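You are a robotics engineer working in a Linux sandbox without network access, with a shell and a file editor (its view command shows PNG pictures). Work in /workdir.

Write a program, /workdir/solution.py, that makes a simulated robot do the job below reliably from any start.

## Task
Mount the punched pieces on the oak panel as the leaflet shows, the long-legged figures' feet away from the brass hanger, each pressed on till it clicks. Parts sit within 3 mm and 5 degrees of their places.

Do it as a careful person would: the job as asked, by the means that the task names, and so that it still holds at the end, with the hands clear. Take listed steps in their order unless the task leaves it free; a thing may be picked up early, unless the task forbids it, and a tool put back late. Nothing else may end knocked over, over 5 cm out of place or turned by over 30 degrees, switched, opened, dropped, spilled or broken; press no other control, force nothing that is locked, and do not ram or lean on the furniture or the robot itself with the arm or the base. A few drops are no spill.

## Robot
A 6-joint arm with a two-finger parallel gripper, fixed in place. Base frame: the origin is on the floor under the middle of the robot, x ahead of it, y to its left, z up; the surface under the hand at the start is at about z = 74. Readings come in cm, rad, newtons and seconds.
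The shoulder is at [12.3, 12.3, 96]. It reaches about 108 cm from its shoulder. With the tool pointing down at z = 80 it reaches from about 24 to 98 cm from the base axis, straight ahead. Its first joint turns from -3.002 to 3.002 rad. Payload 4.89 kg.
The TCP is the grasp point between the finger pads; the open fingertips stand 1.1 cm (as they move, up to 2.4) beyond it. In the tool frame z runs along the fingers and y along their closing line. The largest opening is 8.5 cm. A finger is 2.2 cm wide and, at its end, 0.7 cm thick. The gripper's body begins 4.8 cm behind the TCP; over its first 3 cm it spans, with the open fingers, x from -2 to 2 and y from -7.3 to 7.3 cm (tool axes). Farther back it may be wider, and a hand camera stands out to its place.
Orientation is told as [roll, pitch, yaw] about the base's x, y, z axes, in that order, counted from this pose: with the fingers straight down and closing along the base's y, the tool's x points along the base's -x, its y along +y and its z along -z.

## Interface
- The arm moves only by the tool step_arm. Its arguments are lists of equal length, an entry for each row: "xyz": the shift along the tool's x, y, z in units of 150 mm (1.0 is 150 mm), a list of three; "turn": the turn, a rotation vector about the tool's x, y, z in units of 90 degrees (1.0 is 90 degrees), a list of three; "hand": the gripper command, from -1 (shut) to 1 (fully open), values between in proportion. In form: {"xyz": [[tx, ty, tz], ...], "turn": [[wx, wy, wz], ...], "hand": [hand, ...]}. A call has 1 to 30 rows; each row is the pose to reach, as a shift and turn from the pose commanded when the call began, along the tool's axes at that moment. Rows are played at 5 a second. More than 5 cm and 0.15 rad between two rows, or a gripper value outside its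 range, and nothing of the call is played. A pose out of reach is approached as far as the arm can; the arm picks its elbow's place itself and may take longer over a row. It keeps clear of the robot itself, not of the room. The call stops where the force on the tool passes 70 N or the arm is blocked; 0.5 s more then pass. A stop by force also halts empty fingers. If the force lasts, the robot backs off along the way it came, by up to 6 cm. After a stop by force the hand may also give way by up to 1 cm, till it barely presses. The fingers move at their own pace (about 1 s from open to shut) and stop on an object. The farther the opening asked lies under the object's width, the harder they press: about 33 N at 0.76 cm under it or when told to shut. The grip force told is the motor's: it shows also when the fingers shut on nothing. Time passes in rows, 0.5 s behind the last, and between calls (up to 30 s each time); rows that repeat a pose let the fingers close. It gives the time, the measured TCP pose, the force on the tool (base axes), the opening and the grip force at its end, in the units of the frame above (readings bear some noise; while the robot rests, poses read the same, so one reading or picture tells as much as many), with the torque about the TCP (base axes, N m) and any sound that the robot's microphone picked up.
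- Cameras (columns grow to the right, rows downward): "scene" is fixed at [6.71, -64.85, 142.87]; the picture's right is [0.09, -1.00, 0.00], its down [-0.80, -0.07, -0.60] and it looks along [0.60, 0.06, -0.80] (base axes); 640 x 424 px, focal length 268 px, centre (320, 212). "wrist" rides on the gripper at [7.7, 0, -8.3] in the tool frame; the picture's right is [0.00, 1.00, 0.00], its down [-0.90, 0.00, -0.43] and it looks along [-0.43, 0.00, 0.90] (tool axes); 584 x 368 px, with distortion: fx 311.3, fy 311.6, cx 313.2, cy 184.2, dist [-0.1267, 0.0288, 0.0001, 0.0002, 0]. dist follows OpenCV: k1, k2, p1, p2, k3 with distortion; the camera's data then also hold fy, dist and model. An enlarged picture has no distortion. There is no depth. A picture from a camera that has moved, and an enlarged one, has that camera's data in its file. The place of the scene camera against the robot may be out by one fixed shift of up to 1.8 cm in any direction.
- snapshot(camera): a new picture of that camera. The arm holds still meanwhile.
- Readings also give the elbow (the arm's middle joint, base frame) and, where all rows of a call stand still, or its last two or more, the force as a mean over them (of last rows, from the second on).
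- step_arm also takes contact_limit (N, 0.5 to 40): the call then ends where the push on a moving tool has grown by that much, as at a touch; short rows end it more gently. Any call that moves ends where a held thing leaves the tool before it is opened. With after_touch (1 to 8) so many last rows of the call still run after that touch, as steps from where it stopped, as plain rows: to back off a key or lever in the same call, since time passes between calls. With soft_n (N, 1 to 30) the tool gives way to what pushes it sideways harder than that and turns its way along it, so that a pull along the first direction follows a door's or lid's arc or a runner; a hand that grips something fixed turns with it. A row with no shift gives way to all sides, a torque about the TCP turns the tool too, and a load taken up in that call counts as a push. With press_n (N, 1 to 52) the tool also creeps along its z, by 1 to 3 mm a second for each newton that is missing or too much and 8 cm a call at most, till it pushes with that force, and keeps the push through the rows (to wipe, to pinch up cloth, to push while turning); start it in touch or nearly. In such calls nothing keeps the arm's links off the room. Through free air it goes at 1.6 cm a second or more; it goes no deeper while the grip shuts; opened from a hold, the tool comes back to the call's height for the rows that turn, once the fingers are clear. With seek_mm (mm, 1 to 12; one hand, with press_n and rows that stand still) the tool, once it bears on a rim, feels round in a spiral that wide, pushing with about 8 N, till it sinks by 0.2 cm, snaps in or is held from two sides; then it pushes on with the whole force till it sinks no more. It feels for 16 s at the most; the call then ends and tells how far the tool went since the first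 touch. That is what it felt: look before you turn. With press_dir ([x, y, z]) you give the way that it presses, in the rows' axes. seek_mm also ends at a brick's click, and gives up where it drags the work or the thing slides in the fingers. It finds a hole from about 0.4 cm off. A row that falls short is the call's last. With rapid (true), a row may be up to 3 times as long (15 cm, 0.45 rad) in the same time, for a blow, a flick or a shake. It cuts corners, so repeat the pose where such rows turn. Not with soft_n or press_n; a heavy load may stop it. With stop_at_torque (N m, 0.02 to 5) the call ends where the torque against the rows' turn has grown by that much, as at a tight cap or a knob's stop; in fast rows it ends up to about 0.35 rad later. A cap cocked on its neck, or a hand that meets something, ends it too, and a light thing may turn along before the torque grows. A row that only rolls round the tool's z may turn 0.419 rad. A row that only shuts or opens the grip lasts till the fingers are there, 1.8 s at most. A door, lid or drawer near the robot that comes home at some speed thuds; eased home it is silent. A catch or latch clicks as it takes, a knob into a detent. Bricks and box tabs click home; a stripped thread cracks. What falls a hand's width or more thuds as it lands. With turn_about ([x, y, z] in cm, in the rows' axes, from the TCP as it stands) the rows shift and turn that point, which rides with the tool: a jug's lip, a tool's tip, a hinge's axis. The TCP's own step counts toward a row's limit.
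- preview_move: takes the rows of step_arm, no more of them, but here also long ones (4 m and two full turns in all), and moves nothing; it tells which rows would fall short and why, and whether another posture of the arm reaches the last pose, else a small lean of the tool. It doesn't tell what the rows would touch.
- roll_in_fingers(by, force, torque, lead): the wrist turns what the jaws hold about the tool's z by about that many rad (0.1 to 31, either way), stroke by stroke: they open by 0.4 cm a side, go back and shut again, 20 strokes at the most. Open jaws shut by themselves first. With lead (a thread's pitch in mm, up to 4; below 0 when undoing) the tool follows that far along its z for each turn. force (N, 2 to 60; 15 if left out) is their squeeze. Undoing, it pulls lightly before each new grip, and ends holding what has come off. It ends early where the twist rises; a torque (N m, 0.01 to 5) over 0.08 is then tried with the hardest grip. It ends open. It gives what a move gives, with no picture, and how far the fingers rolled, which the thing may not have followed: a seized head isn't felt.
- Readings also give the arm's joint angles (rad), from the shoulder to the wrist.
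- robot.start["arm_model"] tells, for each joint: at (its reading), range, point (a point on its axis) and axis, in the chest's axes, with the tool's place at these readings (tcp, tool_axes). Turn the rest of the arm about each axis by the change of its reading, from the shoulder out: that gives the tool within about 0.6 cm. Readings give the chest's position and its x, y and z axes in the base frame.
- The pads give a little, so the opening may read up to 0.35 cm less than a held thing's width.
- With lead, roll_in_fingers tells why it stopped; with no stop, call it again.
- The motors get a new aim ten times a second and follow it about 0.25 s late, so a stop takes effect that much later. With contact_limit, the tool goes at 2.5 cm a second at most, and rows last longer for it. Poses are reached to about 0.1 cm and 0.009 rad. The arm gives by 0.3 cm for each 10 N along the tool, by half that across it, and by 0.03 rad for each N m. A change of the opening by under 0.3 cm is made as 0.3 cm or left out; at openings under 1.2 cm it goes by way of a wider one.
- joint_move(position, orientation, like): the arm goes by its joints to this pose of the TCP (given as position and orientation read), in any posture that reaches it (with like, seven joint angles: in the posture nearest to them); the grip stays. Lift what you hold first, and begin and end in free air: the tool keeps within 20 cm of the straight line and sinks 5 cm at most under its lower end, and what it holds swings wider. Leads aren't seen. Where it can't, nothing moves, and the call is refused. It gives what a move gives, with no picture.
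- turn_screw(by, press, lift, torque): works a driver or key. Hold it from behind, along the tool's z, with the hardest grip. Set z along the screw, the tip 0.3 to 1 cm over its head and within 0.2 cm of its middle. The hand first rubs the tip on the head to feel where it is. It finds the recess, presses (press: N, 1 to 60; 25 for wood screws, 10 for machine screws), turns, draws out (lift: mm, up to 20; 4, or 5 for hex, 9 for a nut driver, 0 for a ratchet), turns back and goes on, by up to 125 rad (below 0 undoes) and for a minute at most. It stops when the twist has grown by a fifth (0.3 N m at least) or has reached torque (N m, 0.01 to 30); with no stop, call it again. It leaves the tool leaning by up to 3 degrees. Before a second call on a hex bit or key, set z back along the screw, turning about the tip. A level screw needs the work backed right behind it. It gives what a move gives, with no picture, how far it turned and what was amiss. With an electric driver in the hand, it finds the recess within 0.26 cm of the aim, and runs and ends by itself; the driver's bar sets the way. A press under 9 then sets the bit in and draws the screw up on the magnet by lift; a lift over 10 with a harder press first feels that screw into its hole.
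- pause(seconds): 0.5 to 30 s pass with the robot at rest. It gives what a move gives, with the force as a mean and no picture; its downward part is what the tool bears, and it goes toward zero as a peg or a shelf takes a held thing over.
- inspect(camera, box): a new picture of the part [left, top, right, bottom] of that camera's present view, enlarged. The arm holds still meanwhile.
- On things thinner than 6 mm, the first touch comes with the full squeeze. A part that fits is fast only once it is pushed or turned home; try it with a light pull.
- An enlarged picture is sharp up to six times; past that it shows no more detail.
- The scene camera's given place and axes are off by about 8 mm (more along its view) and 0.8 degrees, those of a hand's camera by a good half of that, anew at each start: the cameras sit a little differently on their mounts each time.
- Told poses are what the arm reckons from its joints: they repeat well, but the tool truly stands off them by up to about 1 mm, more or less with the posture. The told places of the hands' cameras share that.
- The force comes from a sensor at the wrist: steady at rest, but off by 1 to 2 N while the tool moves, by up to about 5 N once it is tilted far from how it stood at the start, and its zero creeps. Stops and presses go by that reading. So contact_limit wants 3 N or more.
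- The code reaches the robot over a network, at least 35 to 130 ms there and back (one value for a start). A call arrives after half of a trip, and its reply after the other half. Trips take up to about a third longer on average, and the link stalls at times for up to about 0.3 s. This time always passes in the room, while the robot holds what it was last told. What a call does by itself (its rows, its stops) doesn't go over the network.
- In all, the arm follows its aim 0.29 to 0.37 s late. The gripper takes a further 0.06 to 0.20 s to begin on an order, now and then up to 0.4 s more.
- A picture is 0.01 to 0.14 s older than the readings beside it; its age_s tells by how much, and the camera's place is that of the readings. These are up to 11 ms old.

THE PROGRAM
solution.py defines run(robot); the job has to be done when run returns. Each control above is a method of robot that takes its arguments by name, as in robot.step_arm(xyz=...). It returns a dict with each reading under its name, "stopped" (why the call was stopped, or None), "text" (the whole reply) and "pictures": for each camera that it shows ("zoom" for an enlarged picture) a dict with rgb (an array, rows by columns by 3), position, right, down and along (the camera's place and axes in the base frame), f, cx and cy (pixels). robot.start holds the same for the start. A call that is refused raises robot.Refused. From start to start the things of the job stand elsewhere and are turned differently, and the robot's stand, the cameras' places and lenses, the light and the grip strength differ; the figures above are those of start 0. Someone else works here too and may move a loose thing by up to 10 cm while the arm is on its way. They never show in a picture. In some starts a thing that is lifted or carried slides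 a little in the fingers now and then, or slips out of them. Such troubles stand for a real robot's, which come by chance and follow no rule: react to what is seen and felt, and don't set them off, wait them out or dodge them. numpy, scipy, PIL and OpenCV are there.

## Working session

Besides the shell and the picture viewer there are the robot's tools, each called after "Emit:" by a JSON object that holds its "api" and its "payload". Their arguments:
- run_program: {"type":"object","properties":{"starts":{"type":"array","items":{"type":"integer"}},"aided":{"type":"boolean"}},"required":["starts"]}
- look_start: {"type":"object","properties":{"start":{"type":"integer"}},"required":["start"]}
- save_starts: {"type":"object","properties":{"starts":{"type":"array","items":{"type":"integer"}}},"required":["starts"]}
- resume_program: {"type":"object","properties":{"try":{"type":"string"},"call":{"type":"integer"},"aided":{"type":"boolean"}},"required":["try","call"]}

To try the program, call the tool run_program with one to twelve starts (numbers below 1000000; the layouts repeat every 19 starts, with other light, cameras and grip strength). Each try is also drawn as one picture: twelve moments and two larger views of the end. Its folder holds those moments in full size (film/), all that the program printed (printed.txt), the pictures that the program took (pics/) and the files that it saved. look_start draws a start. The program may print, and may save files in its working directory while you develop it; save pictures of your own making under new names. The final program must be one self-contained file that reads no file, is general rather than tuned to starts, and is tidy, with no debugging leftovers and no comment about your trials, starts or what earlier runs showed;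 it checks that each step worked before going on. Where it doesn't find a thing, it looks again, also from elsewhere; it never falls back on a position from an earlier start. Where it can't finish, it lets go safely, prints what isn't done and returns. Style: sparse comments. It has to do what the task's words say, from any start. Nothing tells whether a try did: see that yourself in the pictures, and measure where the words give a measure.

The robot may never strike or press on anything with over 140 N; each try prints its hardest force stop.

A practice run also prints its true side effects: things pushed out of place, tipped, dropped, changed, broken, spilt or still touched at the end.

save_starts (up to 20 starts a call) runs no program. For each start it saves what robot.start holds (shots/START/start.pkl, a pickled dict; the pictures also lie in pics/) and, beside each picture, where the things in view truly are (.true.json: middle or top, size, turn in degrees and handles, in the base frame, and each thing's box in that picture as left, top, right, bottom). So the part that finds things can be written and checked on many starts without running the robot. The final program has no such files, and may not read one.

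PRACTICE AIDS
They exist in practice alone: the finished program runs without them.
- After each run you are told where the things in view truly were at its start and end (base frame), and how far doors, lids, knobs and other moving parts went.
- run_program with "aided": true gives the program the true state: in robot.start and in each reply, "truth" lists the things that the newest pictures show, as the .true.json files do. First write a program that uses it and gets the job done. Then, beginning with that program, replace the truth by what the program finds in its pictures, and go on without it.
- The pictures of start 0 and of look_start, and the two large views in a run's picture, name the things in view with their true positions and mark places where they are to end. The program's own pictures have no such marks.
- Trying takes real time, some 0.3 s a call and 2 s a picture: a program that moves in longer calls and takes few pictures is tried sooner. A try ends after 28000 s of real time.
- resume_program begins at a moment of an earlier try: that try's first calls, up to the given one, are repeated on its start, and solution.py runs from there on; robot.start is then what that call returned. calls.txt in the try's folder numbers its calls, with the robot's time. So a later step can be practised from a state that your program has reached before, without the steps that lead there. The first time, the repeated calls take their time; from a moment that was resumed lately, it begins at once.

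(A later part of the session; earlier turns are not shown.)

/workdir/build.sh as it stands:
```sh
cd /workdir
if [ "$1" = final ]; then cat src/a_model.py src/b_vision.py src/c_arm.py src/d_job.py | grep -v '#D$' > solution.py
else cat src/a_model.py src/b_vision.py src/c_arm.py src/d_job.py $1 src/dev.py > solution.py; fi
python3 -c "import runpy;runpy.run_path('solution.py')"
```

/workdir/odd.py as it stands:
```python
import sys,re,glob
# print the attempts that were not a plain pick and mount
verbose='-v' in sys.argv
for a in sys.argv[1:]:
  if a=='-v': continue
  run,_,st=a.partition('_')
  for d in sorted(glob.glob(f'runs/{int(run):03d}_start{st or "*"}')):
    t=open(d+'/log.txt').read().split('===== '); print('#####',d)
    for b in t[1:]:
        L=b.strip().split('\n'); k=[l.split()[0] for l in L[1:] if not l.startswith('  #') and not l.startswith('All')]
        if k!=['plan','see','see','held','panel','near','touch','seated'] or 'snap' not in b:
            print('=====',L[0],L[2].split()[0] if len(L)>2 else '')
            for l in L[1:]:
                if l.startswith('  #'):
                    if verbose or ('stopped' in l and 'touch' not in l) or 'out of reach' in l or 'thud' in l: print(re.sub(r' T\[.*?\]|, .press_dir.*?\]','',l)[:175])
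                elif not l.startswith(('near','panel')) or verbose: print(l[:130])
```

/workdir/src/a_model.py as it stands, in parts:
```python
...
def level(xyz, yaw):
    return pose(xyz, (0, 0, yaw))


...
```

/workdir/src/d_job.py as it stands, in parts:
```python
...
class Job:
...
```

```bash
cd /workdir && cat > src/xm.py <<'E'

# practice only: spoils the belief about the panel, as if it had been moved
_insert=Job.insert
_rng=None
def _moved_insert(self):
    global _rng
    if _rng is None: _rng=np.random.default_rng(int(abs(self.mount[0,3])*1e5))
    if _rng.random()<0.25:
        a=_rng.uniform(0,6.28); r=_rng.choice((.4,1,2.3,4,6,10))
        self.panel=self.panel@level((r*np.cos(a),r*np.sin(a),0),_rng.uniform(-.04,.04)*r)
        print('MOVED',r)
    return _insert(self)
Job.insert=_moved_insert
E
sh build.sh src/xm.py
```

```text
(no output)
```

Emit:
{"api": "run_program", "payload": {"starts": [80,81,82,83,84,85,86,87,88,89], "aided": true}}

```text
start 80: the program ran to its end; ended at 468 s after 250 calls; force stops 0; side effects: none; picture: runs/023_start80/film.png
truly, at the start (base frame, cm): oak panel middle [47.4, -14.0, 75.7], turned 59.0 degrees; diamond border middle [60.0, 14.1, 75.5], turned -128.0 degrees; diamond border middle [26.9, -54.0, 75.5], turned -134.0 degrees; red ladder strip middle [65.9, 1.7, 75.5], turned -179.0 degrees; red ladder strip middle [89.3, -6.1, 75.4], turned -146.0 degrees; red ladder strip middle [21.3, -25.0, 75.5], turned 128.0 degrees; red ladder strip middle [35.9, -34.9, 75.5], turned 60.0 degrees; yellow ladder strip middle [76.1, 10.9, 75.5], turned -145.0 degrees; yellow ladder strip middle [15.4, -53.9, 75.5], turned -148.0 degrees; horned figure block middle [75.5, -7.2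, 76.3], turned 47.0 degrees; horned figure block middle [37.5, -56.5, 76.3], turned -110.0 degrees; long-legged figure block middle [86.8, 5.9, 76.1], turned 150.0 degrees; long-legged figure block middle [21.6, -45.4, 76.1], turned 28.0 degrees; teal project board middle [46.7, -21.3, 74.3], turned -135.0 degrees
truly, at the end (base frame, cm): oak panel middle [47.4, -14.0, 75.7], turned 59.0 degrees; diamond border middle [39.1, -9.0, 77.1], turned -121.0 degrees; diamond border middle [57.6, -20.2, 77.1], turned -121.0 degrees; red ladder strip middle [56.7, -10.1, 77.1], turned -121.0 degrees; red ladder strip middle [48.3, -24.1, 77.1], turned -121.0 degrees; red ladder strip middle [48.5, -5.1, 77.1], turned -121.0 degrees; red ladder strip middle [40.0, -19.1, 77.1], turned 59.0 degrees; yellow ladder strip middle [52.5, -17.1, 77.1], turned -121.0 degrees; yellow ladder strip middle [44.2, -12.1, 77.1], turned -121.0 degrees; horned figure block middle [46.3, -8.6, 77.9], turned 59.0 degrees; horned figure block middle [42.1, -15.6, 77.9], turned 59.0 degrees; long-legged figure block middle [54.6, -13.6, 77.7], turned 59.0 degrees; long-legged figure block middle [50.4, -20.6, 77.7], turned 59.0 degrees; teal project board middle [46.8, -21.3, 74.3], turned -135.0 degrees; panel leaflet middle [75.6, -41.8, 87.3], turned -138.0 degrees
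All twelve pieces are mounted. tries 13 snaps 12 lay 0
real 637 cpu 53 pics 71

start 81: the program ran to its end; ended at 2713 s after 835 calls; force stops 0; side effects: none; picture: runs/023_start81/film.png
truly, at the start (base frame, cm): oak panel middle [52.3, -32.2, 75.7], turned -135.0 degrees; diamond border middle [63.0, -0.6, 75.5], turned -135.0 degrees; diamond border middle [23.1, -37.3, 75.5], turned 30.0 degrees; red ladder strip middle [39.2, -15.6, 75.3], turned 136.0 degrees; red ladder strip middle [93.6, -11.6, 75.5], turned 133.0 degrees; red ladder strip middle [31.3, -45.7, 75.5], turned -34.0 degrees; red ladder strip middle [44.9, -49.8, 75.5], turned 105.0 degrees; yellow ladder strip middle [75.8, -5.3, 75.5], turned -139.0 degrees; yellow ladder strip middle [31.3, -71.9, 75.5], turned 3.0 degrees; horned figure block middle [67.1, -10.9, 76.3], turned 128.0 degrees; horned figure block middle [39.3, -58.0, 76.3], turned 45.0 degrees; long-legged figure block middle [81.9, -17.4, 76.1], turned 126.0 degrees; long-legged figure block middle [16.0, -53.4, 76.1], turned 120.0 degrees; teal project board middle [51.1, -31.1, 74.3], turned -135.0 degrees; panel leaflet middle [78.0, -48.2, 87.3], turned -137.0 degrees
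truly, at the end (base frame, cm): oak panel middle [52.3, -32.3, 75.7], turned -135.0 degrees; diamond border middle [59.2, -39.1, 77.1], turned -135.0 degrees; diamond border middle [43.8, -23.9, 77.1], turned 45.0 degrees; red ladder strip middle [49.2, -40.7, 77.1], turned 46.0 degrees; red ladder strip middle [60.7, -29.1, 77.1], turned 45.0 degrees; red ladder strip middle [53.8, -22.3, 77.1], turned 45.0 degrees; red ladder strip middle [42.3, -33.9, 77.1], turned 45.0 degrees; yellow ladder strip middle [54.9, -34.9, 77.1], turned -135.0 degrees; yellow ladder strip middle [48.1, -28.1, 77.1], turned 46.0 degrees; horned figure block middle [57.8, -32.0, 77.9], turned -134.0 degrees; horned figure block middle [52.1, -37.8, 77.9], turned -134.0 degrees; long-legged figure block middle [51.7, -56.4, 77.3], turned -37.0 degrees; long-legged figure block middle [50.9, -25.2, 77.7], turned -135.0 degrees
Stopped: a long-legged figure block was not found. Not mounted: 1 x long-legged figure block. tries 30 snaps 11 lay 0
real 2927 cpu 960 pics 335

start 82: the program ran to its end; ended at 682 s after 327 calls; force stops 0; side effects: none; picture: runs/023_start82/film.png
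truly, at the start (base frame, cm): oak panel middle [47.9, -36.6, 75.7], turned -135.0 degrees; diamond border middle [58.8, -5.0, 75.5], turned -135.0 degrees; diamond border middle [12.0, -48.9, 75.5], turned -158.0 degrees; red ladder strip middle [62.1, -29.2, 75.5], turned -116.0 degrees; red ladder strip middle [89.8, -19.2, 75.4], turned 152.0 degrees; red ladder strip middle [24.7, -77.4, 75.5], turned 65.0 degrees; red ladder strip middle [34.7, -48.9, 75.5], turned 173.0 degrees; yellow ladder strip middle [76.4, -2.3, 75.5], turned -72.0 degrees; yellow ladder strip middle [26.6, -53.1, 75.5], turned -145.0 degrees; horned figure block middle [63.7, -14.2, 76.3], turned -133.0 degrees; horned figure block middle [39.2, -57.1, 76.3], turned 120.0 degrees; long-legged figure block middle [74.6, -24.1, 76.1], turned 0.0 degrees; long-legged figure block middle [15.3, -60.5, 76.1], turned 145.0 degrees
truly, at the end (base frame, cm): oak panel middle [47.9, -36.6, 75.7], turned -135.0 degrees; diamond border middle [54.7, -43.4, 77.1], turned -135.0 degrees; diamond border middle [39.4, -28.1, 77.1], turned -135.0 degrees; red ladder strip middle [49.4, -26.6, 77.1], turned -135.0 degrees; red ladder strip middle [44.7, -45.0, 77.1], turned 45.0 degrees; red ladder strip middle [37.9, -38.1, 77.1], turned -135.0 degrees; red ladder strip middle [56.3, -33.4, 77.1], turned -135.0 degrees; yellow ladder strip middle [50.5, -39.2, 77.1], turned -135.0 degrees; yellow ladder strip middle [43.7, -32.4, 77.1], turned -135.0 degrees; horned figure block middle [53.4, -36.3, 77.9], turned -135.0 degrees; horned figure block middle [47.6, -42.1, 77.9], turned -135.0 degrees; long-legged figure block middle [46.6, -29.5, 77.7], turned -135.0 degrees; long-legged figure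 block middle [40.8, -35.3, 77.7], turned -135.0 degrees; teal project board middle [46.7, -35.5, 74.3], turned -135.0 degrees; panel leaflet middle [70.3, -58.9, 87.3], turned -129.0 degrees
All twelve pieces are mounted. tries 18 snaps 12 lay 4
real 827 cpu 96 pics 96

start 83: the program ran to its end; ended at 610 s after 310 calls; force stops 0; side effects: none; picture: runs/023_start83/film.png
truly, at the start (base frame, cm): oak panel middle [58.3, -19.3, 75.7], turned -135.0 degrees; diamond border middle [70.9, 7.7, 75.5], turned -8.0 degrees; diamond border middle [38.4, -27.9, 75.5], turned 115.0 degrees; red ladder strip middle [66.7, -1.9, 75.5], turned 47.0 degrees; red ladder strip middle [101.6, 3.4, 75.5], turned 37.0 degrees; red ladder strip middle [26.3, -32.5, 75.5], turned 109.0 degrees; red ladder strip middle [54.4, -39.5, 75.5], turned 6.0 degrees; yellow ladder strip middle [85.8, 12.7, 75.5], turned 2.0 degrees; yellow ladder strip middle [19.8, -44.4, 75.5], turned -94.0 degrees; horned figure block middle [77.1, -12.9, 76.3], turned -173.0 degrees; horned figure block middle [45.2, -45.0, 76.3], turned 45.0 degrees; long-legged figure block middle [85.7, -5.2, 76.1], turned 132.0 degrees; long-legged figure block middle [38.7, -49.9, 76.1], turned 40.0 degrees; teal project board middle [57.1, -18.1, 74.3], turned -135.0 degrees
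truly, at the end (base frame, cm): oak panel middle [58.0, -19.7, 75.7], turned -136.0 degrees; diamond border middle [64.6, -26.7, 77.1], turned 44.0 degrees; diamond border middle [49.7, -11.0, 77.1], turned -136.0 degrees; red ladder strip middle [59.8, -9.7, 77.1], turned 44.0 degrees; red ladder strip middle [66.4, -16.7, 77.1], turned 43.0 degrees; red ladder strip middle [48.0, -21.0, 77.1], turned -137.0 degrees; red ladder strip middle [54.6, -28.0, 77.1], turned 44.0 degrees; yellow ladder strip middle [60.5, -22.3, 77.1], turned 43.0 degrees; yellow ladder strip middle [53.9, -15.3, 77.1], turned 43.0 degrees; horned figure block middle [63.5, -19.5, 77.9], turned -136.0 degrees; horned figure block middle [57.6, -25.1, 77.9], turned -136.0 degrees; long-legged figure block middle [56.8, -12.5, 77.7], turned -137.0 degrees; long-legged figure block middle [50.9, -18.2, 77.7], turned -137.0 degrees; teal project board middle [57.2, -18.1, 74.3], turned -135.0 degrees; panel leaflet middle [84.9, -39.1, 87.3], turned -125.0 degrees
All twelve pieces are mounted. tries 15 snaps 12 lay 2
real 821 cpu 57 pics 79

start 84: the program ran to its end; ended at 630 s after 339 calls; force stops 0; side effects: none; picture: runs/023_start84/film.png
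truly, at the start (base frame, cm): oak panel middle [64.9, -34.1, 75.7], turned -135.0 degrees; diamond border middle [86.9, 3.6, 75.5], turned 103.0 degrees; diamond border middle [38.3, -37.9, 75.5], turned -109.0 degrees; red ladder strip middle [67.1, -9.7, 75.5], turned 130.0 degrees; red ladder strip middle [102.6, -19.4, 75.5], turned 167.0 degrees; red ladder strip middle [47.1, -50.6, 75.5], turned 123.0 degrees; red ladder strip middle [58.4, -53.1, 75.5], turned -135.0 degrees; yellow ladder strip middle [99.6, -6.1, 75.5], turned 128.0 degrees; yellow ladder strip middle [41.1, -64.2, 75.5], turned 124.0 degrees; horned figure block middle [78.7, -9.1, 76.3], turned -45.0 degrees; horned figure block middle [51.6, -59.8, 76.3], turned 45.0 degrees; long-legged figure block middle [86.4, -29.3, 76.1], turned -14.0 degrees; long-legged figure block middle [29.0, -52.2, 76.1], turned -129.0 degrees
truly, at the end (base frame, cm): oak panel middle [65.0, -34.2, 75.7], turned -135.0 degrees; diamond border middle [56.5, -25.7, 77.1], turned 45.0 degrees; diamond border middle [71.8, -41.0, 77.1], turned -135.0 degrees; red ladder strip middle [66.5, -24.2, 77.1], turned 45.0 degrees; red ladder strip middle [73.3, -31.0, 77.1], turned -135.0 degrees; red ladder strip middle [61.8, -42.5, 77.1], turned -135.0 degrees; red ladder strip middle [55.0, -35.7, 77.1], turned -135.0 degrees; yellow ladder strip middle [60.7, -29.9, 77.1], turned 45.0 degrees; yellow ladder strip middle [67.5, -36.8, 77.1], turned -135.0 degrees; horned figure block middle [70.4, -33.9, 77.9], turned -135.0 degrees; horned figure block middle [64.6, -39.6, 77.9], turned -135.0 degrees; long-legged figure block middle [63.6, -27.0, 77.7], turned -135.0 degrees; long-legged figure block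 middle [57.8, -32.8, 77.7], turned -135.0 degrees; teal project board middle [63.8, -33.0, 74.3], turned -135.0 degrees; panel leaflet middle [84.1, -60.9, 87.3], turned -147.0 degrees
All twelve pieces are mounted. tries 22 snaps 12 lay 5
real 765 cpu 67 pics 97

start 85: the program ran to its end; ended at 474 s after 246 calls; force stops 0; side effects: none; picture: runs/023_start85/film.png
truly, at the start (base frame, cm): oak panel middle [70.9, -28.3, 75.7], turned -135.0 degrees; diamond border middle [85.9, 9.7, 75.5], turned -117.0 degrees; diamond border middle [30.5, -43.8, 75.5], turned -147.0 degrees; red ladder strip middle [74.0, -9.4, 75.5], turned -127.0 degrees; red ladder strip middle [102.9, -4.3, 75.5], turned 142.0 degrees; red ladder strip middle [52.2, -46.5, 75.5], turned -39.0 degrees; red ladder strip middle [51.6, -22.2, 75.5], turned -56.0 degrees; yellow ladder strip middle [100.7, -17.9, 75.5], turned -9.0 degrees; yellow ladder strip middle [56.5, -63.0, 75.5], turned -157.0 degrees; horned figure block middle [86.7, -5.9, 76.3], turned -133.0 degrees; horned figure block middle [36.4, -59.0, 76.3], turned 127.0 degrees; long-legged figure block middle [96.6, 5.5, 76.1], turned 44.0 degrees; long-legged figure block middle [43.5, -67.2, 76.1], turned -81.0 degrees; teal project board middle [69.7, -27.1, 74.3], turned -135.0 degrees
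truly, at the end (base frame, cm): oak panel middle [70.9, -28.3, 75.7], turned -135.0 degrees; diamond border middle [77.7, -35.2, 77.1], turned -135.0 degrees; diamond border middle [62.5, -19.9, 77.1], turned -135.0 degrees; red ladder strip middle [72.5, -18.3, 77.1], turned -135.0 degrees; red ladder strip middle [79.3, -25.2, 77.1], turned 45.0 degrees; red ladder strip middle [67.7, -36.7, 77.1], turned 45.0 degrees; red ladder strip middle [60.9, -29.9, 77.1], turned -135.0 degrees; yellow ladder strip middle [66.7, -24.1, 77.1], turned -135.0 degrees; yellow ladder strip middle [73.5, -30.9, 77.1], turned -135.0 degrees; horned figure block middle [76.4, -28.1, 77.9], turned -135.0 degrees; horned figure block middle [70.6, -33.8, 77.9], turned -135.0 degrees; long-legged figure block middle [69.6, -21.2, 77.7], turned -135.0 degrees; long-legged figure block middle [63.8, -27.0, 77.7], turned -135.0 degrees; teal project board middle [69.7, -27.2, 74.3], turned -135.0 degrees; panel leaflet middle [90.5, -55.1, 87.3], turned -140.0 degrees
All twelve pieces are mounted. tries 14 snaps 12 lay 2
real 630 cpu 51 pics 65

start 86: the program ran to its end; ended at 562 s after 266 calls; force stops 0; side effects: none; picture: runs/023_start86/film.png
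truly, at the start (base frame, cm): oak panel middle [59.7, -19.3, 75.7], turned -144.0 degrees; diamond border middle [72.9, 9.1, 75.5], turned -135.0 degrees; diamond border middle [30.5, -33.3, 75.5], turned -135.0 degrees; red ladder strip middle [74.8, 5.1, 75.5], turned -45.0 degrees; red ladder strip middle [99.2, -7.7, 75.5], turned 25.0 degrees; red ladder strip middle [63.5, -43.7, 75.5], turned 139.0 degrees; red ladder strip middle [48.2, -35.4, 75.5], turned 133.0 degrees; yellow ladder strip middle [92.7, 7.4, 75.5], turned -71.0 degrees; yellow ladder strip middle [44.7, -61.3, 75.5], turned -45.0 degrees; horned figure block middle [80.3, -1.2, 76.3], turned -22.0 degrees; horned figure block middle [48.9, -48.2, 76.3], turned 45.0 degrees; long-legged figure block middle [88.2, -11.0, 76.1], turned 82.0 degrees; long-legged figure block middle [30.1, -55.3, 76.1], turned 152.0 degrees; teal project board middle [60.9, -21.3, 74.3], turned -135.0 degrees
truly, at the end (base frame, cm): oak panel middle [59.6, -19.3, 75.7], turned -143.0 degrees; diamond border middle [52.5, -9.7, 77.1], turned -143.0 degrees; diamond border middle [65.4, -27.1, 77.1], turned -143.0 degrees; red ladder strip middle [49.5, -19.4, 77.1], turned -144.0 degrees; red ladder strip middle [68.4, -17.4, 77.1], turned 37.0 degrees; red ladder strip middle [62.6, -9.6, 77.1], turned -143.0 degrees; red ladder strip middle [55.3, -27.1, 77.1], turned -144.0 degrees; yellow ladder strip middle [61.8, -22.3, 77.1], turned -144.0 degrees; yellow ladder strip middle [56.1, -14.5, 77.1], turned 36.0 degrees; horned figure block middle [65.1, -19.8, 77.9], turned -143.0 degrees; horned figure block middle [58.5, -24.7, 77.9], turned -143.0 degrees; long-legged figure block middle [59.3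, -12.1, 77.7], turned -143.0 degrees; long-legged figure block middle [52.8, -16.9, 77.7], turned -143.0 degrees; teal project board middle [60.9, -21.3, 74.3], turned -135.0 degrees; panel leaflet middle [80.3, -46.4, 87.3], turned -135.0 degrees
All twelve pieces are mounted. tries 13 snaps 12 lay 1
real 734 cpu 101 pics 78

start 87: the program ran to its end; ended at 458 s after 242 calls; force stops 0; side effects: none; picture: runs/023_start87/film.png
truly, at the start (base frame, cm): oak panel middle [58.5, -26.0, 75.7], turned -135.0 degrees; diamond border middle [73.8, 8.8, 75.5], turned 46.0 degrees; diamond border middle [22.3, -38.3, 75.5], turned 50.0 degrees; red ladder strip middle [93.5, -6.4, 75.5], turned -148.0 degrees; red ladder strip middle [76.8, -21.7, 75.5], turned -162.0 degrees; red ladder strip middle [33.8, -65.3, 75.5], turned -138.0 degrees; red ladder strip middle [50.4, -44.2, 75.5], turned -111.0 degrees; yellow ladder strip middle [68.6, -7.2, 75.5], turned -14.0 degrees; yellow ladder strip middle [44.2, -38.7, 75.5], turned -42.0 degrees; horned figure block middle [86.1, 6.6, 76.3], turned 55.0 degrees; horned figure block middle [45.4, -62.4, 76.3], turned 97.0 degrees; long-legged figure block middle [90.2, -13.9, 76.1], turned -122.0 degrees; long-legged figure block middle [33.0, -49.3, 76.1], turned 137.0 degrees; teal project board middle [57.3, -24.8, 74.3], turned -135.0 degrees
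truly, at the end (base frame, cm): oak panel middle [58.5, -26.0, 75.7], turned -135.0 degrees; diamond border middle [50.3, -12.1, 75.5], turned 45.0 degrees; diamond border middle [65.4, -32.8, 77.1], turned 45.0 degrees; red ladder strip middle [66.9, -22.8, 77.1], turned -135.0 degrees; red ladder strip middle [60.1, -16.0, 77.1], turned -135.0 degrees; red ladder strip middle [48.5, -27.5, 77.1], turned -135.0 degrees; red ladder strip middle [55.4, -34.4, 77.1], turned -135.0 degrees; yellow ladder strip middle [61.1, -28.6, 77.1], turned 45.0 degrees; yellow ladder strip middle [54.3, -21.8, 77.1], turned 45.0 degrees; horned figure block middle [64.0, -25.7, 77.9], turned -135.0 degrees; horned figure block middle [58.2, -31.5, 77.9], turned -135.0 degrees; long-legged figure block middle [57.2, -18.9, 77.7], turned -135.0 degrees; long-legged figure block middle [51.4, -24.6, 77.7], turned -135.0 degrees; teal project board middle [57.4, -24.8, 74.3], turned -135.0 degrees; panel leaflet middle [79.7, -51.2, 87.3], turned -146.0 degrees
All twelve pieces are mounted. tries 12 snaps 11 lay 0
real 644 cpu 48 pics 62

start 88: the program ran to its end; ended at 892 s after 413 calls; force stops 0; side effects: none; picture: runs/023_start88/film.png
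truly, at the start (base frame, cm): oak panel middle [62.4, -21.7, 75.7], turned -50.0 degrees; diamond border middle [76.4, 5.6, 75.5], turned -135.0 degrees; diamond border middle [27.7, -39.5, 75.5], turned -126.0 degrees; red ladder strip middle [74.8, 11.3, 75.5], turned 146.0 degrees; red ladder strip middle [107.7, -8.3, 75.5], turned 103.0 degrees; red ladder strip middle [67.4, -40.9, 75.5], turned 162.0 degrees; red ladder strip middle [45.0, -36.8, 75.5], turned 164.0 degrees; yellow ladder strip middle [94.5, 3.9, 75.5], turned -29.0 degrees; yellow ladder strip middle [53.0, -62.8, 75.5], turned -126.0 degrees; horned figure block middle [81.4, -3.6, 76.3], turned -133.0 degrees; horned figure block middle [52.4, -51.7, 76.3], turned 45.0 degrees; long-legged figure block middle [93.9, -15.6, 76.1], turned -18.0 degrees; long-legged figure block middle [30.7, -55.4, 76.1], turned -151.0 degrees; teal project board middle [64.4, -24.8, 74.3], turned -135.0 degrees
truly, at the end (base frame, cm): oak panel middle [61.2, -22.2, 75.7], turned -47.0 degrees; diamond border middle [68.2, -15.6, 77.1], turned 133.0 degrees; diamond border middle [52.5, -30.4, 77.1], turned -47.0 degrees; red ladder strip middle [51.2, -20.4, 77.1], turned 133.0 degrees; red ladder strip middle [58.3, -13.8, 77.1], turned 133.0 degrees; red ladder strip middle [69.5, -25.6, 77.1], turned 133.0 degrees; red ladder strip middle [62.4, -32.3, 77.1], turned 133.0 degrees; yellow ladder strip middle [56.8, -26.3, 77.1], turned -47.0 degrees; yellow ladder strip middle [63.9, -19.7, 77.1], turned -47.0 degrees; horned figure block middle [61.1, -16.7, 77.9], turned -47.0 degrees; horned figure block middle [66.7, -22.7, 77.9], turned -47.0 degrees; long-legged figure block middle [59.6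, -29.3, 77.7], turned -47.0 degrees; long-legged figure block middle [54.0, -23.4, 77.7], turned -47.0 degrees; teal project board middle [64.4, -24.8, 74.3], turned -135.0 degrees; panel leaflet middle [83.1, -51.4, 87.3], turned -134.0 degrees
All twelve pieces are mounted. tries 17 snaps 12 lay 4
real 1101 cpu 96 pics 111

start 89: the program ran to its end; ended at 564 s after 285 calls; force stops 0; side effects: none; picture: runs/023_start89/film.png
truly, at the start (base frame, cm): oak panel middle [65.6, -26.0, 75.7], turned -135.0 degrees; diamond border middle [76.4, 5.6, 75.5], turned -135.0 degrees; diamond border middle [45.7, -33.8, 75.5], turned 146.0 degrees; red ladder strip middle [76.0, -12.4, 75.5], turned -17.0 degrees; red ladder strip middle [98.7, 3.8, 75.5], turned 143.0 degrees; red ladder strip middle [41.2, -39.7, 75.5], turned 62.0 degrees; red ladder strip middle [58.5, -45.8, 75.5], turned -147.0 degrees; yellow ladder strip middle [67.4, 4.8, 75.4], turned 128.0 degrees; yellow ladder strip middle [58.8, -58.2, 75.3], turned -61.0 degrees; horned figure block middle [85.9, -0.1, 76.3], turned 96.0 degrees; horned figure block middle [47.9, -53.7, 76.3], turned -132.0 degrees; long-legged figure block middle [97.6, -17.1, 76.1], turned 60.0 degrees; long-legged figure block middle [30.9, -46.7, 76.1], turned -28.0 degrees; teal project board middle [64.4, -24.8, 74.3], turned -135.0 degrees
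truly, at the end (base frame, cm): oak panel middle [65.6, -26.0, 75.7], turned -135.0 degrees; diamond border middle [72.4, -32.8, 77.1], turned -135.0 degrees; diamond border middle [57.2, -17.5, 77.1], turned -135.0 degrees; red ladder strip middle [74.0, -22.8, 77.1], turned 45.0 degrees; red ladder strip middle [67.2, -16.0, 77.1], turned -135.0 degrees; red ladder strip middle [55.6, -27.5, 77.1], turned 45.0 degrees; red ladder strip middle [62.4, -34.4, 77.1], turned -135.0 degrees; yellow ladder strip middle [61.4, -21.8, 77.1], turned 45.0 degrees; yellow ladder strip middle [68.2, -28.6, 77.1], turned 45.0 degrees; horned figure block middle [71.1, -25.7, 77.9], turned -135.0 degrees; horned figure block middle [65.3, -31.5, 77.9], turned -135.0 degrees; long-legged figure block middle [58.5, -24.7, 77.7], turned -135.0 degrees; long-legged figure block middle [64.3, -18.9, 77.7], turned -135.0 degrees; teal project board middle [64.4, -24.8, 74.3], turned -135.0 degrees; panel leaflet middle [86.0, -46.1, 87.3], turned -135.0 degrees
All twelve pieces are mounted. tries 14 snaps 12 lay 2
real 759 cpu 68 pics 80
```

```bash
cd /workdir && awk '/^===== diamond border 0/{f=1} /^===== diamond border 1/{f=0} f' runs/023_start87/log.txt | grep -v '^  #' | cut -c1-150; echo; awk '/^===== diamond border 1/{f=1} /^===== red/{f=0} f' runs/023_start87/log.txt | grep -v '^  #' | cut -c1-150; echo; grep -h -A8 '^MOVED' <(cat runs/023_*/log.txt | grep -v '^  #') | grep '^MOVED\|^panel' | awk '/^MOVED/{printf "\n%s: ",$2; next} {gsub(/rp\[.*\]/,""); printf "%s | ",substr($0,7)}' | cut -c1-150
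```

```text
===== diamond border 0
plan 0.27 0.0 0.0 1.8 0.0 0.0 0.0 0.0 0.0
see [73.85  8.74 76.59] yaw45.8 rp[0.14 0.04] 0.999 1.0
see [73.86  8.73 76.58] yaw45.8 rp[-0.05  0.02] 0.999 1.0
MOVED 6.0
held [ 1.77 -0.15 -1.41] yaw0.1 rp[ 0.67 -0.03] was [ 1.78  0.02 -1.42] yaw-0.2 rp[0.35 0.14] 0.992 0.83
panel [ 0.16 -0.52 -0.  ] yaw-4.2 rp[ 0. -0.] 4.0
near [-0.   -0.03  0.96] yaw-0.1 rp[0.24 0.25]
touch [ 0.04  0.02 -0.17] yaw0.4 rp[-0.05 -0.21]
seated [ 0.01  0.04 -1.6 ] yaw-0.1 rp[-0.19  0.08] 0.998 0
seated [-0.   -0.03 -1.63] yaw-0.1 rp[-0.77  0.01] 0.998 0

===== diamond border 1
plan 0.24 0.0 3.14 1.8 0.0 0.0 0.0 0.0 0.0
see [ 22.37 -38.53  76.56] yaw50.1 rp[ 0.18 -0.  ] 0.999 1.0
see [ 22.39 -38.53  76.54] yaw50.1 rp[ 0.15 -0.09] 0.999 1.0
held [ 1.79  0.15 -1.47] yaw179.7 rp[ 0.25 -0.  ] was [ 1.8  -0.05 -1.48] yaw-179.9 rp[ 0.03 -0.2 ] 0.985 0.85
panel [-0.46  0.13  0.  ] yaw-1.1 rp[-0. -0.] 3.0
locate [ 57.45 -24.85  76.35] yaw135.2 rp[0. 0.] [ 57.85 -25.35  76.42] yaw134.9 rp[0. 0.] 15.0 0.0
held [ 1.81  0.15 -1.48] yaw179.7 rp[0.3  0.11] was [ 1.79  0.15 -1.47] yaw179.7 rp[ 0.25 -0.  ] 0.989 0.85
panel [-0.08 -0.03 -0.04] yaw-0.0 rp[0. 0.] 10.0
near [ 0.02 -0.02  1.  ] yaw-0.3 rp[ 0.01 -0.  ]
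touch [-0.01  0.01  0.12] yaw-0.3 rp[0.3  0.11]
seated [-0.01 -0.03 -0.01] yaw-0.2 rp[ 0.06 -0.07] 0.998 1


10.0: [-0.11  0.09 -0.  ] yaw2.8  2.0 | [ 0.05  0.04 -0.11] yaw-0.1  20.0 | 
1.0: [0.36 0.84 0.13] yaw1.1  12.0 | [ 0.01 -0.04 -0.04] yaw0.0  17.0 | 
1.0: [0.8  0.53 0.02] yaw1.2  10.0 | [-0.02 -0.   -0.02] yaw-0.0  14.0 | 
2.3: [ 0.06  0.25 -0.  ] yaw5.2  2.0 | [-0.06 -0.04 -0.01] yaw0.0  12.0 | 
2.3: [ 0.01  1.04 -0.  ] yaw-0.5  0.0 | [-0.    0.06 -0.03] yaw-0.1  10.0 | 
0.4: [-0.24  0.33  0.  ] yaw-0.9  10.0 | [-0.    0.01  0.01] yaw-0.0  10.0 | 
6.0: [-0.74  0.19  0.  ] yaw-12.9  3.0 | [-0.04  0.   -0.02] yaw-0.1  9.0 | 
10.0: [-0.  0.  0.] yaw0.0  0.0 | [0.04 0.06 0.02] yaw-0.0  20.0 | 
4.0: [-0.  0.  0.] yaw0.0  0.0 | [-0.03  0.01  0.02] yaw0.0  12.0 | 
4.0: [0. 0. 0.] yaw-0.0  0.0 | [-0.    0.04  0.  ] yaw-0.0  15.0 | 
2.3: [0.31 1.32 0.12] yaw3.1  2.0 | 
1.0: [ 0.06  1.05 -0.  ] yaw1.6  10.0 | [-0.1   0.04 -0.02] yaw-0.0  11.0 | 
2.3: [-0.01  0.19 -0.  ] yaw2.1  0.0 | 
0.4: [-0.04  0.34  0.  ] yaw-0.2  11.0 | 
4.0: [ 0.32 -0.22  0.  ] yaw-0.0  4.0 | [-0.02 -0.01  0.  ] yaw0.0  4.0 | 
2.3: [ 0. -0.  0.] yaw0.0  0.0 | [-0.04 -0.04 -0.  ] yaw0.1  8.0 | 
0.4: [ 0.38 -0.12  0.01] yaw0.5  10.0 | 
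0.4: [ 0.3  -0.31  0.03] yaw-0.2  12.0 | 
4.0: [-0.23  0.45 -0.  ] yaw-2.3  0.0 | [ 0.01 -0.    0.02] yaw-0.0  8.0 | 
0.4: [-0.33  0.19  0.01] yaw-0.1  6.0 | 
1.0: [ 0.33 -0.94  0.01] yaw1.7  9.0 | [ 0.04 -0.    0.  ] yaw-0.0  9.0 | 
2.3: [ 0.11 -0.67  0.  ] yaw1.9  0.0 | 
1.0: [ 0.04 -0.99  0.02] yaw-0.4  8.0 | [ 0.05 -0.02 -0.02] yaw-0.0  6.0 | 
0.4: [-0.33  0.25 -0.01] yaw0.2  12.0 | [-0.02 -0.02 -0.  ] yaw0.1  10.0 | 
2.3: [-0.  0.  0.] yaw0.0  0.0 | [-0.09  0.04  0.04] yaw0.1  15.0 | 
4.0: [ 0.  0. -0.] yaw-0.0  0.0 | [-0.03 -0.01  0.03] yaw0.0  13.0 | 
6.0: [ 0.16 -0.52 -0.  ] yaw-4.2  4.0 | 
10.0: [-0. -0.  0.] yaw0.0  0.0 | [0.01 0.01 0.01] yaw0.1  4.0 | 
4.0: [-0.24  0.26  0.01] yaw-7.5  4.0 | [0.07 0.07 0.12] yaw-0.9  4.0 | 
1.0: [ 1.05  0.48 -0.04] yaw1.0  7.0 | [ 0.01 -0.02 -0.14] yaw-0.0  14.0 | 
0.4: [0.35 0.25 0.01] yaw-0.2  18.0 | 
6.0: [-0. -0.  0.] yaw0.0  0.0 | [ 0.09 -0.02  0.02] yaw0.1  8.0 | 
1.0: [ 0.99  0.11 -0.06] yaw1.9  11.0 | [-0.04  0.02 -0.13] yaw0.1  20.0 | 
6.0: [-0.22 -1.24 -0.01] yaw-6.9  8.0 | [ 0.    0.01 -0.01] yaw-0.1  13.0 | 
2.3: [ 0.87  0.12 -0.  ] yaw3.5  2.0 | [-0.03 -0.02  0.  ] yaw0.0  18.0 | 
10.0: [0.32 0.22 0.  ] yaw12.3  3.0 | [-0.03 -0.03  0.02] yaw-0.0  10.0 | 
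0.4: [-0.36 -0.25 -0.01] yaw0.2  10.0 | 
4.0: [ 1.08 -0.43 -0.  ] yaw-0.9  2.0 | [-0.02  0.03 -0.01] yaw0.0  15.0 | 
```

```bash
cd /workdir && cat > st.py <<'E'
import glob,re,sys,numpy as np
P=[];Tz=[];S=[]
for f in glob.glob('runs/01[5-7]_*/log.txt')+glob.glob('runs/02[12]_*/log.txt'):
    for l in open(f):
        v=lambda:[float(x) for x in re.findall(r'-?\d+\.?\d*',l)]
        if l.startswith('panel'): w=v(); P.append((np.hypot(*w[:2]),abs(w[3]),w[-1]))
        if l.startswith('touch'): Tz.append(v()[2])
        if l.startswith('seated'): S.append(v())
P=np.array(P);S=np.array(S);print(len(P),np.percentile(P,[0,1,50,95,99,100],axis=0).round(2).T); print(np.percentile(Tz,[0,1,5,50,85,100]));print(len(S),np.percentile(S,[0,1,50,99,100],axis=0).round(2).T)
E
python3 st.py; python3 odd.py 23_81 | grep -v '^see \|^known\|^evid' | cut -c1-130 | awk '/===== long/{f=1} f' | head -50
```

```text
429 [[ 0.    0.    0.04  0.1   0.13  0.17]
 [ 0.    0.    0.    0.1   0.2   0.2 ]
 [ 3.    4.   12.   20.   22.   23.  ]]
[-0.03   0.09   0.11   0.17   0.329  2.58 ]
378 [[-0.08 -0.06 -0.01  0.06  0.09]
 [-0.07 -0.04  0.    0.04  0.65]
 [-0.08 -0.05  0.03  0.13  0.16]
 [-0.5  -0.4  -0.    0.4   1.8 ]
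 [-0.76 -0.54 -0.02  0.36  0.79]
 [-1.21 -0.68 -0.07  0.4   0.5 ]
 [ 0.98  0.99  1.    1.    1.  ]
 [ 0.    1.    1.    1.    1.  ]]
===== long-legged figure block 10 #273
plan 0.3 0.0 0.0 0.0 0.0 0.0 0.0 0.0 0.0
MOVED 4.0
held [-0.02  0.16 -1.29] yaw0.1 rp[-0.1   0.35] was [-0.05  0.02 -1.04] yaw0.1 rp[-0.04  0.17] 0.998 0.99
locate [ 51.65 -31.49  76.32] yaw135.2 rp[0. 0.] [ 51.56 -31.38  76.36] yaw135.4 rp[0. 0.] 14.0 0.0
held [-0.01  0.16 -1.3 ] yaw0.1 rp[-0.05  0.34] was [-0.02  0.16 -1.29] yaw0.1 rp[-0.1   0.35] 0.998 0.99
touch [-0.   -0.02  0.12] yaw-0.1 rp[ 0.12 -0.18]
seated [0.   0.01 0.03] yaw-0.1 rp[ 0.13 -0.05] 0.999 1
===== long-legged figure block 11 #292
plan 0.31 0.0 3.14 0.0 0.0 0.0 0.0 0.0 0.0
held [-0.07 -0.13 -1.66] yaw-179.9 rp[0.17 0.1 ] was [-0.07 -0.03 -1.04] yaw-179.7 rp[0.12 0.01] 0.997 1.0
  #301 t660.6 n2  p[45.26, -30.78, 84.62] o[0.003, 0.0, 2.36] F[0.5, 0.2, 0.3] g4.31/0.0 stopped in row 1: the held thing left the
===== long-legged figure block 11 #303
plan 0.04 0.0 3.14 0.0 0.0 0.0 0.0 0.0 0.0
outline [ 63.22 -54.7   82.22] yaw145.7 rp[ 0.   17.41] [0.48 0.47 1.  ] [0.11 0.77 1.  ]
===== long-legged figure block 11 #307
stray [ 62.27 -54.96  77.27] yaw140.4 rp[0. 0.]
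outline [ 62.83 -54.1   77.41] yaw131.2 rp[ 6.5  90.92] [0.61 0.39 1.  ] [0.11 0.89 1.  ]
outline [ 62.82 -54.07  77.47] yaw132.6 rp[ 7.49 90.49] [0.61 0.39 1.  ] [0.1 0.9 1. ]
outline [ 62.78 -54.09  77.26] yaw131.6 rp[ 7.84 90.77] [0.61 0.39 1.  ] [0.12 0.88 1.  ]
stray [ 64.75 -52.61  77.27] yaw144.7 rp[0. 0.]
outline [ 62.88 -53.96  77.51] yaw130.5 rp[ 1.12 91.46] [0.58 0.42 1.  ] [0.09 0.91 1.  ]
outline [ 62.89 -54.    77.46] yaw130.4 rp[ 1.72 91.77] [0.58 0.42 1.  ] [0.09 0.91 1.  ]
outline [ 62.75 -54.13  77.21] yaw133.7 rp[ 6.78 91.47] [0.58 0.42 1.  ] [0.11 0.89 1.  ]
stray [ 71.   -47.23  77.27] yaw141.6 rp[0. 0.]
outline [ 71.14 -47.49  77.3 ] yaw129.2 rp[-9.61 95.44] [0.45 0.55 1.  ] [0.08 0.92 1.  ]
outline [ 71.1  -47.5   77.55] yaw128.9 rp[-10.26  95.36] [0.45 0.55 1.  ] [0.06 0.94 1.  ]
outline [ 62.29 -54.66  76.87] yaw149.1 rp[22.47 90.23] [0.6 0.4 1. ] [0.11 0.89 1.  ]
stray [ 73.63 -44.96  77.27] yaw149.3 rp[0. 0.]
outline [ 70.53 -47.97  76.45] yaw143.8 rp[10.2  93.81] [0.5 0.5 1. ] [0.12 0.88 1.  ]
outline [ 78.28 -40.04  76.02] yaw135.1 rp[-3.42 94.87] [0.5 0.5 1. ] [0.11 0.88 1.  ]
outline [ 70.58 -47.88  76.45] yaw141.9 rp[ 7.35 93.98] [0.5 0.5 1. ] [0.12 0.88 1.  ]
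stray [ 72.59 -37.81  77.27] yaw45.2 rp[0. 0.]
outline [ 84.54 -43.24  67.26] yaw117.6 rp[-30.36  97.91] [0.43 0.57 1.  ] [0.13 0.87 1.  ]
outline [ 70.85 -50.1   77.94] yaw142.9 rp[ 47.56 -70.87] [0.26 0.24 1.  ] [0.13 0.47 1.  ]
stray [ 77.81 -39.47  77.27] yaw45.2 rp[0. 0.]
outline [ 79.48 -39.97  74.48] yaw102.4 rp[-25.42 100.43] [0.38 0.62 1.  ] [0.12 0.88 1.  ]
stray [ 63.43 -45.8   77.27] yaw45.2 rp[0. 0.]
outline [ 62.66 -54.39  78.13] yaw133.8 rp[ 2.79 94.68] [0.57 0.34 1.  ] [0.06 0.78 1.  ]
outline [ 71.24 -47.16  78.52] yaw119.0 rp[-20.12  93.45] [0.48 0.46 1.  ] [0.03 0.88 1.  ]
outline [ 62.7  -54.35  78.1 ] yaw133.2 rp[ 1.6  94.64] [0.57 0.34 1.  ] [0.06 0.79 1.  ]
stray [ 47.82 -31.72  77.27] yaw45.2 rp[0. 0.]
plan 1.71 0.0 0.0 0.0 0.0 0.0 0.0 0.4 0.0
MOVED 2.3
held [-0.    0.15 -1.41] yaw0.0 rp[0.62 0.15] was [ 0.04  0.01 -1.45] yaw-0.1 rp[0.19 0.1 ] 0.998 0.99
  #373 t936.0 n9  p[57.42, -39.86, 99.05] o[-0.002, 0.398, -0.867] F[-0.33, 1.58, 1.04] g4.31/0.1 stopped in row 9: the held thing
locate [ 51.54 -31.54  76.32] yaw135.2 rp[0. 0.] [ 51.51 -31.33  76.35] yaw135.5 rp[0. 0.] 4.0 0.0
locate [ 51.92 -31.62  76.32] yaw135.2 rp[0. 0.] [ 51.52 -31.37  76.36] yaw135.5 rp[0. 0.] 4.0 0.0
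locate [ 51.66 -31.57  76.32] yaw135.2 rp[0. 0.] [ 51.56 -31.38  76.31] yaw135.4 rp[0. 0.] 13.0 -0.8929219600725953
===== long-legged figure block 11 #381
```

```bash
cd /workdir && awk '/^===== long-legged figure block 11/{n++} n==2' runs/023_start81/log.txt | cut -c1-150; awk '/^===== long-legged figure block 11/{n++} n==3' runs/023_start81/log.txt | grep '^known\|^see'; awk '/^===== long-legged figure block 11/{n++} n>=4' runs/023_start81/log.txt | grep -v '^  #.* t[0-9]\|^evid' | grep -B2 -A4 '^plan' | cut -c1-130 | head -24
```

```text
===== long-legged figure block 11
plan 0.04 0.0 3.14 0.0 0.0 0.0 0.0 0.0 0.0
  #303 t669.7 n30  p[56.48, -55.03, 91.29] o[0.19, -0.295, -0.913] F[-0.1, 0.1, 1.9] T[0.03, 0.08, -0.02] g6.11/0.0
  #304 t670.6 n1  p[56.46, -55.03, 91.22] o[0.19, -0.295, -0.913] F[-0.1, 0.7, 1.8] T[-0.05, 0.07, -0.03] g6.11/0.1
  #305 snapshot pic92
see [ 58.72 -57.16  85.2 ] yaw-48.8 rp[  9.42 -15.65] 0.684 1.0
outline [ 63.22 -54.7   82.22] yaw145.7 rp[ 0.   17.41] [0.48 0.47 1.  ] [0.11 0.77 1.  ]
known [ 44.78 -31.35  80.18] yaw-44.8 rp[19.77 -0.41] 1.0
see [ 44.77 -31.34  80.08] yaw-44.7 rp[19.99 -0.22] 0.998 1.0
see [ 44.77 -31.34  80.1 ] yaw-44.7 rp[20.07 -0.16] 0.999 1.0
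outline [ 52.82 -57.44  77.87] yaw-123.4 rp[68.84 -5.05] [0.87 0.1  1.  ] [0.19 0.74 1.  ]
known [ 51.71 -56.58  78.4 ] yaw-123.4 rp[68.84 -5.05] 2.0
plan 3.94 0.0 0.0 0.0 0.0 -0.3 0.0 0.0 0.0
  #402 snapshot pic136
see [ 50.73 -57.1   77.6 ] yaw54.0 rp[-78.04  -2.91] 0.998 1.0
plan 6.15 1.0 3.14 1.0 0.0 0.45 0.0 0.0 0.06
  #404 snapshot pic137
see [ 50.76 -57.16  77.64] yaw53.7 rp[-77.7   -3.31] 0.988 1.0
  #406 snapshot pic138
see [ 50.74 -57.18  77.65] yaw53.7 rp[-77.92  -3.35] 0.989 1.0
--
outline [ 52.05 -56.38  77.6 ] yaw-123.8 rp[-89.99   1.33] [0.94 0.05 1.  ] [0.21 0.66 1.  ]
known [ 50.82 -55.53  77.6 ] yaw-125.5 rp[89.99  1.33] 2.0
plan 0.35 3.0 0.0 0.0 0.0 0.0 0.0 0.0 0.01
  #436 snapshot pic149
outline [ 51.92 -56.27  77.63] yaw-126.7 rp[90.    0.79] [0.98 0.01 1.  ] [0.31 0.71 1.  ]
===== long-legged figure block 11
  #438 snapshot pic150
--
outline [ 52.28 -56.45  77.58] yaw-130.4 rp[106.42   7.24] [0.95 0.05 1.  ] [0.17 0.83 1.  ]
known [ 53.43 -57.31  78.01] yaw-122.6 rp[-73.17   4.98] 2.0
plan 0.55 1.0 3.14 0.0 0.79 0.0 0.0 0.0 0.0
  #453 snapshot pic157
outline [ 52.16 -56.41  77.61] yaw-117.3 rp[-72.61   5.44] [0.99 0.   1.  ] [0.37 0.64 1.  ]
```

```bash
cd /workdir && for s in 88 83; do python3 odd.py 23_$s -v | grep '^=====\|^touch\|^panel\|seek\|^MOVED\|^lay\|snap$\|heard' | cut -c1-128 | sed 's/ rp\[-\?0\. \+-\?0\.\]//' | awk '/^=====/{if(n>2)print b; b=""; n=0} /^touch/{n++} !/^panel/{b=b "\n" $0} END{if(n>2)print b}'; done
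```

```text
===== diamond border 1 #34
MOVED 4.0
touch [0.02 0.05 0.85] yaw0.1 rp[-0.02  0.05]
touch [-0.02  0.04  0.63] yaw0.2 rp[-0.06 -0.11]
touch [ 0.03 -0.01  0.6 ] yaw0.1 rp[-0.12 -0.11]
touch [ 0.03 -0.02  0.64] yaw0.2 rp[-0.  -0.1]
  #61 t154.1 n4 {'press_n': 12, 'seek_mm': 3} p[71.78, -11.62, 80.12] o[0.0, 0.007, -0.836] F[-0.11, -0.58, 7.91] g2.16/26.7 the
touch [-0.    0.    0.63] yaw-0.0 rp[-0.07  0.38]
  #68 t180.2 n4 {'press_n': 12, 'seek_mm': 3} p[71.45, -12.11, 80.04] o[-0.003, 0.012, -0.86] F[0.14, -0.41, 7.76] g2.16/26.7 th
lay [ 39.64 -50.55  76.47] yaw-44.8 1.76

===== diamond border 1 #76
touch [0.02 0.01 0.7 ] yaw-0.2 rp[-0.02 -0.  ]
touch [0.04 0.02 0.62] yaw0.1 rp[-0.04 -0.15]
touch [ 0.02 -0.02  0.69] yaw-0.1 rp[ 0.06 -0.15]
touch [ 0.   -0.04  0.62] yaw-0.1 rp[-0.03 -0.03]
  #107 t260.4 n4 {'press_n': 12, 'seek_mm': 3} p[71.43, -11.69, 80.01] o[0.005, 0.012, -0.822] F[0.29, -0.64, 7.93] g2.16/26.9 t
touch [0.03 0.03 0.66] yaw-0.1 rp[0.1  0.04]
  #115 t287.5 n4 {'press_n': 12, 'seek_mm': 3} p[71.27, -12.14, 79.94] o[0.007, 0.018, -0.82] F[-0.13, -0.7, 8.07] g2.16/27.0 th
lay [ 39.64 -50.55  76.47] yaw-44.8 1.76

===== diamond border 1 #123
touch [-0.02  0.04  0.67] yaw0.0 rp[ 0.14 -0.06]
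touch [-0.03 -0.01  0.69] yaw0.0 rp[0.03 0.04]
touch [-0.04  0.01  0.77] yaw0.3 rp[0.2  0.35]
touch [-0.    0.02  0.73] yaw0.2 rp[-0.06 -0.13]
  #152 t363.8 n4 {'press_n': 12, 'seek_mm': 3} p[70.51, -11.43, 80.27] o[-0.002, -0.037, -0.834] F[-0.3, -0.71, 7.83] g2.16/27.1
touch [-0.01 -0.01  0.76] yaw0.2 rp[-0.01  0.07]
  #160 t390.7 n4 {'press_n': 12, 'seek_mm': 3} p[69.9, -11.78, 80.16] o[-0.003, -0.04, -0.813] F[0.47, -0.53, 7.84] g2.16/26.6 t
lay [ 39.64 -50.55  76.47] yaw-44.8 1.74

===== diamond border 1 #33
MOVED 4.0
touch [0.06 0.   0.75] yaw-0.1 rp[-0.06  0.1 ]
touch [0.06 0.01 0.76] yaw-0.1 rp[-0.02 -0.03]
touch [0.01 0.03 0.76] yaw-0.1 rp[-0.04  0.1 ]
touch [0.04 0.   0.75] yaw0.2 rp[-0.39  0.03]
  #60 t153.4 n4 {'press_n': 12, 'seek_mm': 3} p[61.18, -24.73, 79.85] o[0.002, 0.033, 0.798] F[-0.5, 0.04, 6.55] g2.16/26.6 the 

===== diamond border 1 #68
touch [0.07 0.01 0.75] yaw-0.3 rp[-0.11 -0.23]
touch [-0.04 -0.06  0.73] yaw-0.1 rp[-0.23 -0.08]
touch [ 0.02 -0.02  0.77] yaw-0.0 rp[0.08 0.1 ]
touch [-0.06  0.07  0.76] yaw0.1 rp[-0.12 -0.13]
  #99 t228.8 n4 {'press_n': 12, 'seek_mm': 3} p[60.44, -24.61, 80.44] o[-0.031, 0.019, 0.817] F[-0.26, 0.16, 6.92] g2.16/25.8 th
touch [-0.04 -0.04  0.74] yaw-0.1 rp[ 0.06 -0.06]
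  #106 t245.0 n4 {'press_n': 12, 'seek_mm': 3} p[61.1, -25.16, 80.58] o[0.011, -0.01, 0.784] F[-0.61, -0.59, 7.35] g2.16/26.3 th
lay [ 39.69 -36.45  76.48] yaw45.2 0.93
```

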